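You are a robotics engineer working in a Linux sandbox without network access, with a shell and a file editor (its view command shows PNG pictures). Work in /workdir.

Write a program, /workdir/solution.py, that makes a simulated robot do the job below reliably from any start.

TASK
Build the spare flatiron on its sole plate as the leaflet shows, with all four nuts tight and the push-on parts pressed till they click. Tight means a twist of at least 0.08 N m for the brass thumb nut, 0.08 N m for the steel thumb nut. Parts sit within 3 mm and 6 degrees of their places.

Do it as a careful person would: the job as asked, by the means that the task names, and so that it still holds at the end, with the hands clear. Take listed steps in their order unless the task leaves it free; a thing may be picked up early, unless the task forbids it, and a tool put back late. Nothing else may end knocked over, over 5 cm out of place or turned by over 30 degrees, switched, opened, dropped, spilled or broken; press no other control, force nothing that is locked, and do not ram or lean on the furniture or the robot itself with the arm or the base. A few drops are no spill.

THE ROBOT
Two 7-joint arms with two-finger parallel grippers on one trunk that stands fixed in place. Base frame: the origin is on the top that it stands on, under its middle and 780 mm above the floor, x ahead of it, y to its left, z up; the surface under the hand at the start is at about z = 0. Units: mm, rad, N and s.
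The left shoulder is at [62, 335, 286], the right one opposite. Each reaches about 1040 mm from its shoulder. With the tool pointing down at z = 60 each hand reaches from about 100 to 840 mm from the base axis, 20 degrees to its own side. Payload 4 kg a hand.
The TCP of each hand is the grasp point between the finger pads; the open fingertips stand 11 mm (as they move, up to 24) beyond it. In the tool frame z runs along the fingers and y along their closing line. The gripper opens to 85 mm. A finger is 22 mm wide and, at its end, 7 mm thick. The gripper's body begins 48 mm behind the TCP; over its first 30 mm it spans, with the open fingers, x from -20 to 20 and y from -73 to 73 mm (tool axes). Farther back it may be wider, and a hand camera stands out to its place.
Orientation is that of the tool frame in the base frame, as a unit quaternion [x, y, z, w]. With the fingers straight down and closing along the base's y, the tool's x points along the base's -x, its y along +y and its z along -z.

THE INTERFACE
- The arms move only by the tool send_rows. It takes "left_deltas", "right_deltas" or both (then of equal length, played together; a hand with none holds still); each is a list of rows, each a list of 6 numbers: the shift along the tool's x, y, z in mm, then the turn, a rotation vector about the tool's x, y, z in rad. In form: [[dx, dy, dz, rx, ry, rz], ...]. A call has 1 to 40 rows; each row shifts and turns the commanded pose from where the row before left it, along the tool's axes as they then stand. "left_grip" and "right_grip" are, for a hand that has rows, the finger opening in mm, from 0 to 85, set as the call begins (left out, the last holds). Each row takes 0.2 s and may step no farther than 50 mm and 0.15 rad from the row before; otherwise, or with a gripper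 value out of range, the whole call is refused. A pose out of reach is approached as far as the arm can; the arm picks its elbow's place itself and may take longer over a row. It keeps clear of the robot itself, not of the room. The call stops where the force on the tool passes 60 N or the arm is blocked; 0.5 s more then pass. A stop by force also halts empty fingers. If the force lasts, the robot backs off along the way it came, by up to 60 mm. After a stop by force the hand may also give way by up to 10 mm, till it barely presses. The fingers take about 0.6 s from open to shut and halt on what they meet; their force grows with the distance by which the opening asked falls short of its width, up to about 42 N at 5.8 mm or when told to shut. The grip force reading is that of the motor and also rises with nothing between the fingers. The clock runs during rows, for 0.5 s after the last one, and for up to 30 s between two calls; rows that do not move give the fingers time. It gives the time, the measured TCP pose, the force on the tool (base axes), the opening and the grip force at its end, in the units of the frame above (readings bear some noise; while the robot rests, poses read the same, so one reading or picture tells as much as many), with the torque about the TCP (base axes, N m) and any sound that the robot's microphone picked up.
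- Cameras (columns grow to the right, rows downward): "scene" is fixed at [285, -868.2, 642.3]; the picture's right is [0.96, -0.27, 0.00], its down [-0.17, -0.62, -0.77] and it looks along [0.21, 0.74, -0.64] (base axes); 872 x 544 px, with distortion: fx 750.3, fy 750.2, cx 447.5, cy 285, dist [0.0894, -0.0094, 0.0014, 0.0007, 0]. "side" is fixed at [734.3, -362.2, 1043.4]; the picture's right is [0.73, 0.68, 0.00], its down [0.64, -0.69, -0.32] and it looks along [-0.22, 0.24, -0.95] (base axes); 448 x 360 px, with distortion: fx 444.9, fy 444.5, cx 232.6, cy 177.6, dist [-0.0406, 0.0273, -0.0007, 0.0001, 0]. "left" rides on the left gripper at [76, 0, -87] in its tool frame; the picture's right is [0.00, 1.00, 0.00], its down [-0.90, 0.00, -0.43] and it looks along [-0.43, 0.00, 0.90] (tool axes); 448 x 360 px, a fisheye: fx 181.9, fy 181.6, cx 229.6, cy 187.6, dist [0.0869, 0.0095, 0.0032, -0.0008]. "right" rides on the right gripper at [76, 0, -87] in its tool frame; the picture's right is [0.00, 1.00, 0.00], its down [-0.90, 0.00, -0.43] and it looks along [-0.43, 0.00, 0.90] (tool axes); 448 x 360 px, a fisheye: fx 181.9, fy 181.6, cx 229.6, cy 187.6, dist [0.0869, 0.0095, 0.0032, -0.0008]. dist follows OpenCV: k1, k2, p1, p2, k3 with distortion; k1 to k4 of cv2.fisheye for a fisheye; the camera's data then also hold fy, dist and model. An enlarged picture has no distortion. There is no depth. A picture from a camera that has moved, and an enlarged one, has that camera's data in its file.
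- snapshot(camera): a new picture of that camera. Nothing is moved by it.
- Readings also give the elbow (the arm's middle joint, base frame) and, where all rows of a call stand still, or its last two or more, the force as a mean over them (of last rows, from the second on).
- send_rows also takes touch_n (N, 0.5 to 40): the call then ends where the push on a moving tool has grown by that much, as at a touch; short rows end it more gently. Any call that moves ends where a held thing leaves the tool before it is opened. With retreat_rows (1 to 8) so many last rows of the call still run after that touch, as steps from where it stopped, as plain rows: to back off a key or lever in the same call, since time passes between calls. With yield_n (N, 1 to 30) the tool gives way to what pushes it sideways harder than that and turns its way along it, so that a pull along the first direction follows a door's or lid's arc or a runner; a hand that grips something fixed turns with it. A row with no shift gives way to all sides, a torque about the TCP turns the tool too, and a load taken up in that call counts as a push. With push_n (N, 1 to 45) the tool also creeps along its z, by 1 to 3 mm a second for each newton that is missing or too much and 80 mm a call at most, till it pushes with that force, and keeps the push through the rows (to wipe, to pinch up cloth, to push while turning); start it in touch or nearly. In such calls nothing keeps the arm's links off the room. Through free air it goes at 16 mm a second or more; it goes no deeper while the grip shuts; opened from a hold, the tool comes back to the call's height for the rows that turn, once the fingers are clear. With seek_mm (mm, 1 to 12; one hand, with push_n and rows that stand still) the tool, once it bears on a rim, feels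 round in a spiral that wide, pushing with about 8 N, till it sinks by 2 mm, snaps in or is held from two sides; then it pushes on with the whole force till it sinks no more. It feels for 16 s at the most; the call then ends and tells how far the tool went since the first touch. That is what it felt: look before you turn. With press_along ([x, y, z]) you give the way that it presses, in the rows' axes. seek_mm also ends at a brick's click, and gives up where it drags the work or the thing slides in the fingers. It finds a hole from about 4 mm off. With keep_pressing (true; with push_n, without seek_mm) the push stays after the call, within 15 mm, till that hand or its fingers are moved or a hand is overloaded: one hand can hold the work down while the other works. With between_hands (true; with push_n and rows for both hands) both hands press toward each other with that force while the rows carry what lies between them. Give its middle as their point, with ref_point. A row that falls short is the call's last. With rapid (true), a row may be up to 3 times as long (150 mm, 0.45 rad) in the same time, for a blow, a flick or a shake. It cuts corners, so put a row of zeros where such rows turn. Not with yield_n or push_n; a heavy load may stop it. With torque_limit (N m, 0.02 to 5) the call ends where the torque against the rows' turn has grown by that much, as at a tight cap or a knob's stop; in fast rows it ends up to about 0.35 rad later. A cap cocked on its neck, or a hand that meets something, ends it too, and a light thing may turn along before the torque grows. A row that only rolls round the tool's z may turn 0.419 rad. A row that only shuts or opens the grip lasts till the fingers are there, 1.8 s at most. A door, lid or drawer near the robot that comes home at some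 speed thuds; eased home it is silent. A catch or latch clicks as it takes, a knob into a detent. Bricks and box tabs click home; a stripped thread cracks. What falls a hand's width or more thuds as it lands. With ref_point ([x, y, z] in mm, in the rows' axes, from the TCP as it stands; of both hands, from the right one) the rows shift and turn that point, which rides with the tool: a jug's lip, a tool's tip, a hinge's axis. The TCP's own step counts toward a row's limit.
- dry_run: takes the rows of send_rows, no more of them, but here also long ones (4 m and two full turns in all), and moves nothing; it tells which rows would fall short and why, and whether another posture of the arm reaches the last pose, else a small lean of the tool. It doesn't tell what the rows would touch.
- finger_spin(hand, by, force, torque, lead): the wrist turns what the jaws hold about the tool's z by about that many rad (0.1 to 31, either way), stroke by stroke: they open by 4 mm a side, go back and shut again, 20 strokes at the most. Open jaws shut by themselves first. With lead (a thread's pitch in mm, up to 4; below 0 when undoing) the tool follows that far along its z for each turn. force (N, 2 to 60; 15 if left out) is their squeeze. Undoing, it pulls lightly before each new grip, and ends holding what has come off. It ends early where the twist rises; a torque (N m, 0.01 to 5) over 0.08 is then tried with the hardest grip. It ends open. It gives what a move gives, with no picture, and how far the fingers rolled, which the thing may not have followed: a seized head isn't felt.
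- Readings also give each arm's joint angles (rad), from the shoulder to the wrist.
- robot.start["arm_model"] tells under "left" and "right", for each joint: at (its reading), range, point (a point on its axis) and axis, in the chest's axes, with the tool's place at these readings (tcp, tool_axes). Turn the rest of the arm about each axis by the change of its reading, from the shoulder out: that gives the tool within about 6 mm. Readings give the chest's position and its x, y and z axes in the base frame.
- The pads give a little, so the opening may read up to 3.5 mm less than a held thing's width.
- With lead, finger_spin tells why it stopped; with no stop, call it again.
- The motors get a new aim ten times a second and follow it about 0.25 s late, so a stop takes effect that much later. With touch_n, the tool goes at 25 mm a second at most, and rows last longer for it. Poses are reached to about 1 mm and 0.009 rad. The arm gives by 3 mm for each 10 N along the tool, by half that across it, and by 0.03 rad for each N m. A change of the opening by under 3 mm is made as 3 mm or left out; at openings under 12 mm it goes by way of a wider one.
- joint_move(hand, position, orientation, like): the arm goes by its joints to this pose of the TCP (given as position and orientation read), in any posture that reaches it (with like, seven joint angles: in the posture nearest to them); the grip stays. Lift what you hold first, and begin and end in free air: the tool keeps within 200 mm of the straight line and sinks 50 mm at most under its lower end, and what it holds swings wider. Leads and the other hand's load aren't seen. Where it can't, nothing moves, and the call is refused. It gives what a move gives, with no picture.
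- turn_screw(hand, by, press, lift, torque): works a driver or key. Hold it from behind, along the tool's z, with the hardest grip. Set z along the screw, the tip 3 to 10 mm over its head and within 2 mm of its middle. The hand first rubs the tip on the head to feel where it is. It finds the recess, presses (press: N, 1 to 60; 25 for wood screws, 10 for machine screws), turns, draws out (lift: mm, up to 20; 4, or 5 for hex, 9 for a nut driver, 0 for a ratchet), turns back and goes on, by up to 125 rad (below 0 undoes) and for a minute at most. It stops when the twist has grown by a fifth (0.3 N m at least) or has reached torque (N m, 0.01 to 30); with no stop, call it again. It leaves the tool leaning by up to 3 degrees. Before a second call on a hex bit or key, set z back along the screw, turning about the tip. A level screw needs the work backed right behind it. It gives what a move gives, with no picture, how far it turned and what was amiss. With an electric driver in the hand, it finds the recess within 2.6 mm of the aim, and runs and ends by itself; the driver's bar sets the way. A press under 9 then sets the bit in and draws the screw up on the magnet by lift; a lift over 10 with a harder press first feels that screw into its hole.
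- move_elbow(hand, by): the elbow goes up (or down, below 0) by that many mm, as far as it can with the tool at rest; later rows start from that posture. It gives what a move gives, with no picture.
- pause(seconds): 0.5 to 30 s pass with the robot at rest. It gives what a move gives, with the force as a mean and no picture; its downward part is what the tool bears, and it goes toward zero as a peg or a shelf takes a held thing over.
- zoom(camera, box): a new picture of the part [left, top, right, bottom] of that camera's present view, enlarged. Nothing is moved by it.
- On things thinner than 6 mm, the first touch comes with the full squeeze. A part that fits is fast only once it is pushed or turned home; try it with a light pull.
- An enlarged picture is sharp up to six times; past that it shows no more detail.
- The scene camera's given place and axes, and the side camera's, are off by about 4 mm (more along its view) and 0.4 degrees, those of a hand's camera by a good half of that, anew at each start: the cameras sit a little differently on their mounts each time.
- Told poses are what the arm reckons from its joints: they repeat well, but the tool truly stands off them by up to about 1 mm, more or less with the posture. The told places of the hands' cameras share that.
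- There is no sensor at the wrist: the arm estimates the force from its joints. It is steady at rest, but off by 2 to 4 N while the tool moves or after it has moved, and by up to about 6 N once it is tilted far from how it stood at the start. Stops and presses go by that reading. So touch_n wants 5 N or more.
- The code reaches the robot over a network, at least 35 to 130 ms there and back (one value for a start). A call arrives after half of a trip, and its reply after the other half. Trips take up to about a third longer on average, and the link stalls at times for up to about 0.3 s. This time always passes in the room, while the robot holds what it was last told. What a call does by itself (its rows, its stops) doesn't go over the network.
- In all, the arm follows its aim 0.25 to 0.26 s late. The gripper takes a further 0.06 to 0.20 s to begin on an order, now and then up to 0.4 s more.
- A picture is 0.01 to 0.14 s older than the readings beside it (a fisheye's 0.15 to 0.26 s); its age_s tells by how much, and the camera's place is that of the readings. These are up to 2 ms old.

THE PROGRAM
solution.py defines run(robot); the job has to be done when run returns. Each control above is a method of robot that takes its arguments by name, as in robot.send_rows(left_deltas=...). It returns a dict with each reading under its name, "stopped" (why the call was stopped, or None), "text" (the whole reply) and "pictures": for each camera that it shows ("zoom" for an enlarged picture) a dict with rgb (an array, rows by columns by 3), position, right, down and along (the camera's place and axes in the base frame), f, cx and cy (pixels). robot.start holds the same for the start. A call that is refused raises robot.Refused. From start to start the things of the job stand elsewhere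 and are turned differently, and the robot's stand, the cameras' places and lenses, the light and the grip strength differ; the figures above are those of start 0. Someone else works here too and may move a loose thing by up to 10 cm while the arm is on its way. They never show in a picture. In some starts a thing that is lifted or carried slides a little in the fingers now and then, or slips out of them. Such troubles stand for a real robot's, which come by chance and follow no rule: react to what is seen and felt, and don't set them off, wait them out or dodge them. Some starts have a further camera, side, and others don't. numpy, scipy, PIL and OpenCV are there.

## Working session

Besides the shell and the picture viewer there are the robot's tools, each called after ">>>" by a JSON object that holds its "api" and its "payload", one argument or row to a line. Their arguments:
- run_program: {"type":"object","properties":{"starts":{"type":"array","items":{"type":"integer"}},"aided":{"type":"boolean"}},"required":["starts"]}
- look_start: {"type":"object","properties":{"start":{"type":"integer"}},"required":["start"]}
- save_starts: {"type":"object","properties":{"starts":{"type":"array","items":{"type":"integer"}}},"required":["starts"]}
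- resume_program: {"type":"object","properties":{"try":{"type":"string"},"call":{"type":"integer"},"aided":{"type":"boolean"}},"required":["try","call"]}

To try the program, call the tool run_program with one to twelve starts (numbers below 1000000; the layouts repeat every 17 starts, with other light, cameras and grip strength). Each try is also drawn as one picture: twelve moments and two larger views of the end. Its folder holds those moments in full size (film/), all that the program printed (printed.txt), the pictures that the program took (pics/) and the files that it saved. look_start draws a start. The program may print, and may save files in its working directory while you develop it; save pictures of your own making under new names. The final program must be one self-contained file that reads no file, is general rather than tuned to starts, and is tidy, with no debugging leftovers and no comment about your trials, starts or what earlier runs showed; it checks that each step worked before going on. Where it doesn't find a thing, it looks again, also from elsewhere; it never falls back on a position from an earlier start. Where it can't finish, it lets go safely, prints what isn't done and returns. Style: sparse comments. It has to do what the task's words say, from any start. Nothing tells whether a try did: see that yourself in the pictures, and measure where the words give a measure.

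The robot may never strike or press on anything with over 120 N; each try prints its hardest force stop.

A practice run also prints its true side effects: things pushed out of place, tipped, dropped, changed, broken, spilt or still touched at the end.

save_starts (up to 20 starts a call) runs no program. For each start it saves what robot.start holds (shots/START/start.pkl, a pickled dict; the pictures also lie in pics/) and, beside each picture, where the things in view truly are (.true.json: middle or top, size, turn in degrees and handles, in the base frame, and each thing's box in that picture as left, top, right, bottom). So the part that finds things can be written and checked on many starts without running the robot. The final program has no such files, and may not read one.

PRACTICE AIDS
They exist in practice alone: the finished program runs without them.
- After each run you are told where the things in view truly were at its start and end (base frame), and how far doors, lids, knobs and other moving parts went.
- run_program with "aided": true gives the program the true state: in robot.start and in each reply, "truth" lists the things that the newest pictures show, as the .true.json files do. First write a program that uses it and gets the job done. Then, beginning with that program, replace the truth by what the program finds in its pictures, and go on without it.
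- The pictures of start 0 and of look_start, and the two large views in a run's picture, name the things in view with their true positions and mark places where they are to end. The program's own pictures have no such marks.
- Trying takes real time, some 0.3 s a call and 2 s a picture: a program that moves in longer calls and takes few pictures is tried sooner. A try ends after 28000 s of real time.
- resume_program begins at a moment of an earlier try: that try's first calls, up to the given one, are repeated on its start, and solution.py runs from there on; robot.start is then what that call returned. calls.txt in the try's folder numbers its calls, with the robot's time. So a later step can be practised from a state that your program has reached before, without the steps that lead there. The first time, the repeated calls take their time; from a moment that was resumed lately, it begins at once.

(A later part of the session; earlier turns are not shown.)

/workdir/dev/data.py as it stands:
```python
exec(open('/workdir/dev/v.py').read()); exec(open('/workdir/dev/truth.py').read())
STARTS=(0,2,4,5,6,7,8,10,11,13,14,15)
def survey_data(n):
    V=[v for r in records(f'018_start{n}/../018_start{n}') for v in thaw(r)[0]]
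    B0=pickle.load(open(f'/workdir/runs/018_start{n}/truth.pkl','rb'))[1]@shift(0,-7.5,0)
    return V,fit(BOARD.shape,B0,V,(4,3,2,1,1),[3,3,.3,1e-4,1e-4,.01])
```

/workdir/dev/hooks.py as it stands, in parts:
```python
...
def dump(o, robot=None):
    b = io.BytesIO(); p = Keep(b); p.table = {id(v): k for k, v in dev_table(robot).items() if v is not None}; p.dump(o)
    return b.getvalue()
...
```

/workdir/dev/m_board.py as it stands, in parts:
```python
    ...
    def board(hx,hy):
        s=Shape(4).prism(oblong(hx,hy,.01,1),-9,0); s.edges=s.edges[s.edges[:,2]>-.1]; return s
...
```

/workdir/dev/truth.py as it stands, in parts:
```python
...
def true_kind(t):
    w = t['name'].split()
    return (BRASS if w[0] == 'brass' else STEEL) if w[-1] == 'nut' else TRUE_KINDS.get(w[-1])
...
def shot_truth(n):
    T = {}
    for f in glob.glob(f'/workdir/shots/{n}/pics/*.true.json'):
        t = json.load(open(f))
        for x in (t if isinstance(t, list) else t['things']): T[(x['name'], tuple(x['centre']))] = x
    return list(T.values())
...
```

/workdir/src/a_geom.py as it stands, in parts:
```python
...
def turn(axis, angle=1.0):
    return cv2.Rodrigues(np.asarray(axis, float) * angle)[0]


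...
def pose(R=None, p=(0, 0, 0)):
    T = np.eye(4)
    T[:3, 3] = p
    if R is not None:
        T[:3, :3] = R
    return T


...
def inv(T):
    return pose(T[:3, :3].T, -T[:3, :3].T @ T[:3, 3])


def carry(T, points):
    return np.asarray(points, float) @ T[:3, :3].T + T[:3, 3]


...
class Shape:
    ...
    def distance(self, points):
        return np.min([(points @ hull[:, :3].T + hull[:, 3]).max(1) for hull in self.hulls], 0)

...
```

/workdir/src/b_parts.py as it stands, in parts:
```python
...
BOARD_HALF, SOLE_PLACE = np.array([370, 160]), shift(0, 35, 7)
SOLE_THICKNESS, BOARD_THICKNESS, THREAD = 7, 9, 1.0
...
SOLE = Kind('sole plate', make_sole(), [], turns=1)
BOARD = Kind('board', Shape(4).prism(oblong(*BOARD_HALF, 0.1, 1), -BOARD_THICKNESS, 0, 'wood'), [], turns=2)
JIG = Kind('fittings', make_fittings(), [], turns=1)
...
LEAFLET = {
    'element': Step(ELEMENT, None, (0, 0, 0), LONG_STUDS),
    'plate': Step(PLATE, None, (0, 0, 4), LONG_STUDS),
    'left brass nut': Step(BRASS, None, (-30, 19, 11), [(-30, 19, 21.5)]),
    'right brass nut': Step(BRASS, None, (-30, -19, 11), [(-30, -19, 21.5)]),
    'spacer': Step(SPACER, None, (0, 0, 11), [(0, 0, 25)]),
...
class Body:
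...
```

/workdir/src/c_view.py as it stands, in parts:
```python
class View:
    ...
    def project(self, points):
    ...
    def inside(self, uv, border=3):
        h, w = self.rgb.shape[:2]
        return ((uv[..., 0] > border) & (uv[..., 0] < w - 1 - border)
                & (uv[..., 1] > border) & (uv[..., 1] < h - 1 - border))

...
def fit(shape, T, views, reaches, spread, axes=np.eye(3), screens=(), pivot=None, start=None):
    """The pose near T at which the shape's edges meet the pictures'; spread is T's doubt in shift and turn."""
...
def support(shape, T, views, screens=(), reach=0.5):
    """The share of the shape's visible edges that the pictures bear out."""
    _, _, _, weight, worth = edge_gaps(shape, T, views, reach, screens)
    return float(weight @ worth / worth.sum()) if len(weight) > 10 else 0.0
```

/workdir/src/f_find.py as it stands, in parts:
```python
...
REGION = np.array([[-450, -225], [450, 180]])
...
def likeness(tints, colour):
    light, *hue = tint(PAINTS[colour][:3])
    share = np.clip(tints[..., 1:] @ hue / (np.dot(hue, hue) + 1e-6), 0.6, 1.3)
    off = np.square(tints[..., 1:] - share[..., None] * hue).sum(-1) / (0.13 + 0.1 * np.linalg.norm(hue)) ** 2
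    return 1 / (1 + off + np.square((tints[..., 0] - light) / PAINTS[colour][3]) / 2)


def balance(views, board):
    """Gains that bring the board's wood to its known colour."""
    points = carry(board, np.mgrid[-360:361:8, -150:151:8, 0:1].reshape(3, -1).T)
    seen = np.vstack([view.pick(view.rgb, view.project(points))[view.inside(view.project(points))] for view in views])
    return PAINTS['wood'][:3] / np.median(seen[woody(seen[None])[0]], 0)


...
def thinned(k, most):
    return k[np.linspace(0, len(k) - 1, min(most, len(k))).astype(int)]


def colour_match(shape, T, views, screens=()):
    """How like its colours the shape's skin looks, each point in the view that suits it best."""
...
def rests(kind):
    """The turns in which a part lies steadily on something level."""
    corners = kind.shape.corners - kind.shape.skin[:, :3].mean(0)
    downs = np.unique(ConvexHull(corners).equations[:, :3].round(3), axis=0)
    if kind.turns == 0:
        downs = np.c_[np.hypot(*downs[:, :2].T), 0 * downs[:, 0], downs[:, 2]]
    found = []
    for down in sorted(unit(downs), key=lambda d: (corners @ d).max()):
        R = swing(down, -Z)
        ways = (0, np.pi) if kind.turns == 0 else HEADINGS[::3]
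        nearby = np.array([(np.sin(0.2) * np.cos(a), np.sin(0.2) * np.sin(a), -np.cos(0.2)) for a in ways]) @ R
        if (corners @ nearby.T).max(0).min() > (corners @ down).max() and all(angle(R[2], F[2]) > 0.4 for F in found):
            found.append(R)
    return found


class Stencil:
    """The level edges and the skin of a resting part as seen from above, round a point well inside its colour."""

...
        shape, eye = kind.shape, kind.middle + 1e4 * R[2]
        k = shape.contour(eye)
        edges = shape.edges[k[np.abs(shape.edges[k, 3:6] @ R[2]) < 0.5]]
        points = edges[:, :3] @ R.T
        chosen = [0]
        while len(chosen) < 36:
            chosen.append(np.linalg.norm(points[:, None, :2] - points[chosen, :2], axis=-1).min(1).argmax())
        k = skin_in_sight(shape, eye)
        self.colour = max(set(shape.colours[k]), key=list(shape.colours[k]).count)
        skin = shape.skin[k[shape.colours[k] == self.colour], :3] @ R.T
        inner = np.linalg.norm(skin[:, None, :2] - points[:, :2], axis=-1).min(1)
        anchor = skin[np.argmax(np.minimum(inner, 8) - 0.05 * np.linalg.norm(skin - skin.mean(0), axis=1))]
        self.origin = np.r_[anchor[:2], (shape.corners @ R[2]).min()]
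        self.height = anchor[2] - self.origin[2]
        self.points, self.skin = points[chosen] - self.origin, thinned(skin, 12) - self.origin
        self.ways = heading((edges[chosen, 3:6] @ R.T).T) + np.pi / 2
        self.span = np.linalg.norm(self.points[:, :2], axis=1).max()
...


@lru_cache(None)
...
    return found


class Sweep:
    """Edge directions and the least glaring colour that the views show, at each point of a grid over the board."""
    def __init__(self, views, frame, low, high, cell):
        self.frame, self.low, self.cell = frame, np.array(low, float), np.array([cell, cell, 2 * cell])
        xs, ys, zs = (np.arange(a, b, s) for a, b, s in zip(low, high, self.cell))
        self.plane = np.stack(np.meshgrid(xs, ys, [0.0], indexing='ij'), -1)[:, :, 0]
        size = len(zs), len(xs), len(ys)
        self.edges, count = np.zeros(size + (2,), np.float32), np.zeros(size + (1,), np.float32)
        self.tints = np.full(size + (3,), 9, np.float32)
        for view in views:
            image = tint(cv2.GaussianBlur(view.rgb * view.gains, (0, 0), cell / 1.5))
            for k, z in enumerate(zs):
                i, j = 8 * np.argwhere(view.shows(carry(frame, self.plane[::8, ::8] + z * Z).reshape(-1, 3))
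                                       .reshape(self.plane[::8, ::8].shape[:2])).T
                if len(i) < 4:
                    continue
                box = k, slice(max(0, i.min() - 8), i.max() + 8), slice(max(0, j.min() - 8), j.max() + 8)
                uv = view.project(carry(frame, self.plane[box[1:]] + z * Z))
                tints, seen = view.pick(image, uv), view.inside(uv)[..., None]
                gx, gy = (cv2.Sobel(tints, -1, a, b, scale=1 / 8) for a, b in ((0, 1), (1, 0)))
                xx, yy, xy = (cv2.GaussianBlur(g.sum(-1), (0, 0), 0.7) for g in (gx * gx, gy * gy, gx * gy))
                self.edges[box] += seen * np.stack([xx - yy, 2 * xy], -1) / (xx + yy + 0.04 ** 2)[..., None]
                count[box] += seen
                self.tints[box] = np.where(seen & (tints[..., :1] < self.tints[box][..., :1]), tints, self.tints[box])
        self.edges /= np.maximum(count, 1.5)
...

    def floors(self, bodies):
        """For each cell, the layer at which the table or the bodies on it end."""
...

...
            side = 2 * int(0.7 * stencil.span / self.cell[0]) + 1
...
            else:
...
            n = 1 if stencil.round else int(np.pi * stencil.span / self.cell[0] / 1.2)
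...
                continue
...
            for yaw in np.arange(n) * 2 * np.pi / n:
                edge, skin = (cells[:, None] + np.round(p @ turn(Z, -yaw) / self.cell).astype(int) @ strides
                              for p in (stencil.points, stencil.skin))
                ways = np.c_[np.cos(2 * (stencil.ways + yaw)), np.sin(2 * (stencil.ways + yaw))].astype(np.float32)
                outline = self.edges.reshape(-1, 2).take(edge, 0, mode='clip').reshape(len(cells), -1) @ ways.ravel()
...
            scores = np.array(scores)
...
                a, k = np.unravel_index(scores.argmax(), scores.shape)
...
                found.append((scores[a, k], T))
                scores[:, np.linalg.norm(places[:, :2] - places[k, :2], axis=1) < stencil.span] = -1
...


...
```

```bash
cd /workdir
python3 - <<'E'
s=open('/workdir/src/f_find.py').read()
s=s.replace(".min() > (corners @ down).max() - 0.2 and",".min() > (corners @ down).max() and")
s=s.replace('''        shape, eye = kind.shape, kind.middle + 1e4 * R[2]
''','''        self.R, self.leaning = R, leaning
        shape, eye = kind.shape, kind.middle + 1e4 * R[2]
''').replace("    def __init__(self, kind, R):\n        self.R","    def __init__(self, kind, R, leaning):\n        self.R")
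s=s.replace("self.round = kind.turns == 0 and abs(R[2, 2]) > 0.9\n",'''self.round = kind.turns == 0 and abs(R[2, 2]) > 0.99


@lru_cache(None)
def stencils(kind):
    found = [Stencil(kind, R, False) for R in rests(kind)]
    for flat in found[:3 if kind.turns == 0 else 1]:
        axes = (Y,) if flat.round else (Y, -Y) if kind.turns == 0 else (Y, -Y, X, -X)
        found += [Stencil(kind, turn(axis, min(0.42, 9 / kind.radius)) @ flat.R, True) for axis in axes]
    return found
''')
a=s.index('    def find(self, kind')
s=s[:a]+'''    def find(self, kind, floor, allowed):
        """The likeliest poses of such a part, resting on the floor or leaning on its steps."""
        found, paints = [], {}
        layers = np.arange(len(self.tints))
        for stencil in stencils(kind):
            if stencil.colour not in paints:
                paints[stencil.colour] = likeness(self.tints, stencil.colour).astype(np.float32)
            paint = paints[stencil.colour]
            side = 2 * int(0.7 * stencil.span / self.cell[0]) + 1
            low, high = (grow(floor, np.ones((side, side))) for grow in (cv2.erode, cv2.dilate))
            k = layers[:, None, None]
            if stencil.leaning:
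                free = (k >= low) & (k <= low + 1) & (high > low + 1)
            else:
                free = (k == floor) | (k == high)
            top = np.minimum(layers + int(round(stencil.height / self.cell[2])), layers[-1])
            busy = np.array([cv2.blur(strength, (side, side)) for strength in self.strength])
            hope = ((paint * np.minimum(busy, 0.3))[top] * free * allowed).ravel()
            n = 1 if stencil.round else int(np.pi * stencil.span / self.cell[0] / 1.2)
            cells = np.flatnonzero(hope > 0.03)
            cells = cells[np.argsort(-hope[cells])[:int(stencil.span * (3e3 if stencil.leaning else 1e4) / n)]]
            if not len(cells):
                continue
            strides, scores = np.array([paint.shape[2], 1, paint[0].size]), []
            for yaw in np.arange(n) * 2 * np.pi / n:
                edge, skin = (cells[:, None] + np.round(p @ turn(Z, -yaw) / self.cell).astype(int) @ strides
                              for p in (stencil.points, stencil.skin))
                ways = np.c_[np.cos(2 * (stencil.ways + yaw)), np.sin(2 * (stencil.ways + yaw))].astype(np.float32)
                outline = self.edges.reshape(-1, 2).take(edge, 0, mode='clip').reshape(len(cells), -1) @ ways.ravel()
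                scores.append(outline / len(ways) * (0.3 + paint.take(skin, mode='clip').mean(1)))
            scores = np.array(scores)
            places = np.transpose(np.unravel_index(cells, paint.shape))[:, [1, 2, 0]] * self.cell + self.low
            for _ in range(3):
                a, k = np.unravel_index(scores.argmax(), scores.shape)
                T = self.frame @ pose(turn(Z, a * 2 * np.pi / n), places[k]) @ pose(stencil.R, -stencil.origin)
                found.append((scores[a, k], T))
                scores[:, np.linalg.norm(places[:, :2] - places[k, :2], axis=1) < stencil.span] = -1
        return [T for score, T in sorted(found, key=lambda f: -f[0])[:10] if score > 0.2]


def overlap(a, b):
    """The share of either body's skin that lies well inside the other."""
    if np.linalg.norm(a.middle - b.middle) > a.kind.radius + b.kind.radius:
        return 0.0
    skins = [(q, carry(inv(q.pose) @ p.pose, thinned(p.shape.skin, 200)[:, :3])) for p, q in ((a, b), (b, a))]
    same = np.linalg.norm(a.middle - b.middle) < min(a.kind.size.min(), b.kind.size.min()) * 0.6
    return max(same, *(np.mean(q.shape.distance(points) < -1.5) for q, points in skins))


def credit(body, views, screens):
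    """How well the pictures bear out the body's edges and colours."""
    return support(body.shape, body.pose, views, screens) * np.sqrt(colour_match(body.shape, body.pose, views, screens))


def search(views, board, known, wanted, region, on_top):
    """Finds the wanted kinds of part among the known bodies, the large ones first."""
    found, wanted = [], list(wanted)
    for cell, height in ((3, 90), (1.5, 45)):
        kinds = {kind for kind in wanted if (kind.radius > 40) == (cell == 3)}
        if not kinds:
            continue
        others = known + found
        if on_top:
            height += max(carry(inv(board.pose) @ b.pose, b.shape.corners)[:, 2].max() for b in others)
        sweep = Sweep(views, board.pose, (*region[0], -BOARD_THICKNESS), (*region[1], height), cell)
        floor = sweep.floors([board] + others)
        allowed = on_top or cell == 3 or sweep.floors(others) == 0
        screens, options = [(b.shape, b.pose, -1) for b in others], []
        for kind in kinds:
            for T in sweep.find(kind, floor, allowed):
                near = [view for view in views if view.inside(view.project(carry(T, kind.middle)), -kind.radius)]
                lean = min(0.2, 3 / kind.radius)
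                body = Body(kind, fit(kind.shape, T, near, (2 * cell, 3, 2, 1.5, 1, 1), [3, 3, 2, lean, lean, 0.2], screens=screens))
                options.append((credit(body, near, screens), body))
        for score, body in sorted(options, key=lambda o: -o[0]):
            if score > 0.3 and body.kind in wanted and all(overlap(body, b) < 0.1 for b in known + found):
                body.score = score  #dev
                wanted.remove(body.kind)
                found.append(body)
        search.options = getattr(search, 'options', []) + options  #dev
    return found
'''
s=s.replace("        self.edges /= np.maximum(count, 1.5)\n","        self.edges /= np.maximum(count, 1.5)\n        self.strength = np.abs(self.edges).sum(-1)\n")
open('/workdir/src/f_find.py','w').write(s)
E
cat > dev/t_find.py <<'E'
exec(open('/workdir/dev/data.py').read())
ALL=[s.kind for s in LEAFLET.values()]
res={}
for n in map(int,sys.argv[1:]):
    V,B=survey_data(n); g=balance(V,B)
    for v in V: v.gains=g
    t=time.time(); search.options=[]; tr=shot_truth(n)
    known=[Body(JIG,B),Body(SOLE,B@SOLE_PLACE)]
    F=search(V,Body(BOARD,B),known,ALL,REGION,False); line=''
    for k in dict.fromkeys(ALL):
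        tk=[x for x in tr if true_kind(x) is k]; tc=np.array([x['centre'] for x in tk]).reshape(-1,3)
        mine=[b for b in F if b.kind is k]; line+=' '+k.name.split()[-1][:4]
        for b in mine:
            d=np.linalg.norm(tc-b.middle,axis=1) if len(tc) else None
            line+=f' {b.score*100:.0f}'+('' if d is None else f'!FAR{d.min():.0f}' if d.min()>3 else f'!T{np.degrees(b.tilt):.0f}/{tk[d.argmin()]["tilt"]}' if abs(np.degrees(b.tilt)-tk[d.argmin()]['tilt'])>7 else '')
        if len(mine)<ALL.count(k): line+=' !MISSING'
        r=[s for s,b in search.options if b.kind is k and all(np.linalg.norm(b.middle-m.middle)>k.radius for m in mine)]
        line+=f'({max(r+[0])*100:.0f})'
    print(n,f'{time.time()-t:.0f}s',line,flush=True)
    pickle.dump([(k,b.pose) for b in F for k,o in globals().items() if o is b.kind and k.isupper()],open(f'/tmp/found{n}.pkl','wb'))
E
(python3 dev/t_find.py 0 2 4 5 6 7 > /tmp/a.txt 2>&1 &  python3 dev/t_find.py 8 10 11 13 14 15 > /tmp/b.txt 2>&1; wait); cat /tmp/a.txt /tmp/b.txt
```

```text
0 43s  elem 63!T179/0(31) plat 61!T178/0(18) nut 64 32!T28/90(0) spac 53(28) ther 46(17) spin 53(22) bloc 56(43) fuse 54(22) cove 33(26) deck 68(35) nut 53!T10/0 50!T8/0(43) knob 55(27) hand 55(13) bulb !MISSING(40) slee 40(29) cap 61(24)
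2 44s  elem 67!T179/0(21) plat 66!T179/0(22) nut 47 37(35) spac 63!T167/0(45) ther 51!FAR6(26) spin 47(23) bloc 64(38) fuse 49(28) cove 33!FAR5(26) deck 70!T180/0(31) nut 53 36!FAR4(44) knob 58!T176/0(31) hand 54(13) bulb !MISSING(47) slee 43(27) cap 59(25)
4 41s  elem 73(20) plat 62(20) nut 63 63(0) spac 59(28) ther 54(18) spin 32(17) bloc 56(38) fuse 50(22) cove 34(28) deck 72!T179/0(31) nut 58 51(39) knob 58(21) hand 57(15) bulb !MISSING(49) slee 42(21) cap 67(25)
5 41s  elem 76(20) plat 64(18) nut 66 64(40) spac 65(30) ther 51(11) spin 46!FAR6(22) bloc 55!FAR6(44) fuse 57(34) cove 36(27) deck 71(33) nut 56 53(36) knob 58!T177/0(26) hand 64(13) bulb 36!FAR166(43) slee 38(29) cap 62(23)
6 43s  elem 75!T179/0(23) plat 67(21) nut 68 63(0) spac 61(27) ther 46(16) spin 49(28) bloc 59(45) fuse 45(17) cove !MISSING(27) deck 73!T180/0(29) nut 51!T7/0 50(30) knob 60(26) hand 63(13) bulb !MISSING(43) slee 37(29) cap 52(29)
7 42s  elem 76(23) plat 67(19) nut 71 69(25) spac 69(29) ther 57(18) spin 54(32) bloc 64(42) fuse 47(24) cove !MISSING(28) deck 75(32) nut 55 !MISSING(38) knob 60!T175/0(20) hand 65(15) bulb 42!FAR329(48) slee 47(29) cap 62(23)
8 42s  elem 68(27) plat 67!T180/0(21) nut 67 59(21) spac 60!T174/0(25) ther 48(17) spin 55(28) bloc 59(40) fuse 53(35) cove !MISSING(28) deck 72!T180/0(35) nut 54 54(53) knob 52(26) hand 59(12) bulb 46!FAR6(44) slee 39(25) cap 71(24)
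10 43s  elem 75(21) plat 67(19) nut 69 64(32) spac 65(28) ther 55(15) spin 65(28) bloc 53(44) fuse 57(21) cove !MISSING(26) deck 73!T180/0(36) nut 54 51(45) knob 57(24) hand 65(19) bulb !MISSING(35) slee !MISSING(28) cap 69(24)
11 42s  elem 74(20) plat 67(19) nut 68 66(25) spac 62!T177/0(31) ther 60(14) spin 50(28) bloc 40!FAR304(33) fuse 58(24) cove !MISSING(26) deck 73!T180/0(30) nut 58 53(30) knob 47(26) hand 66(15) bulb !MISSING(47) slee 43(24) cap 70(31)
13 43s  elem 74(22) plat 67(18) nut 68 64(0) spac 72!T171/0(32) ther 53(16) spin 57(24) bloc 55(40) fuse 56(31) cove 37(28) deck 70!T180/0(32) nut 54 43(39) knob 55!T178/0(27) hand 60(14) bulb 56!T11/87(48) slee 48(34) cap 67(29)
14 41s  elem 71(24) plat 65(19) nut 62 !MISSING(28) spac 65!T175/0(33) ther 57(17) spin 53(30) bloc 64(33) fuse 51(21) cove !MISSING(28) deck 72(35) nut 59 53(34) knob 56(27) hand 64(20) bulb !MISSING(48) slee !MISSING(32) cap 63(27)
15 42s  elem 77(20) plat 68(18) nut 72 68(18) spac 58!T177/0(31) ther 48!FAR12(19) spin 52(28) bloc 63(38) fuse 59(25) cove !MISSING(30) deck 71(30) nut 52 !MISSING(39) knob 54(25) hand 66(19) bulb 31!FAR166(46) slee 39(26) cap 64(29)
```

```bash
cd /workdir && wc -l src/*.py dev/*.py && ls runs
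```

```text
   206 src/a_geom.py
   199 src/b_parts.py
   148 src/c_view.py
   257 src/d_arm.py
   206 src/e_plan.py
   228 src/f_find.py
   442 src/g_job.py
    58 dev/base.py
    11 dev/build.py
     6 dev/data.py
    14 dev/e1.py
    35 dev/e2.py
    21 dev/e3.py
    49 dev/e4.py
    48 dev/e5.py
    55 dev/hooks.py
    12 dev/lib.py
    20 dev/m_board.py
    49 dev/m_cover.py
    31 dev/m_deck.py
    37 dev/m_finger.py
    26 dev/m_handle.py
    38 dev/m_handle2.py
    24 dev/m_plate.py
    11 dev/m_rests.py
    49 dev/m_small.py
    40 dev/m_small2.py
    30 dev/m_sole.py
    43 dev/m_sole2.py
    17 dev/ortho.py
    83 dev/para.py
    14 dev/sheet.py
    10 dev/show.py
    20 dev/t_find.py
    17 dev/t_plan.py
    38 dev/truth.py
    25 dev/v.py
    23 dev/x1.py
    20 dev/x2.py
    11 dev/x3.py
    16 dev/x4.py
  2687 total
001_start0
003_start16
004_start0
005_start0
006_start1
006_start10
006_start13
007_start0
007_start10
008_start0
009_start0
010_start0
011_start0
012_start0
013_start0
014_start0
015_start0
015_start1
016_start0
017_start0
018_start0
018_start10
018_start11
018_start13
018_start14
018_start15
018_start2
018_start4
018_start5
018_start6
018_start7
018_start8
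019_start0
```

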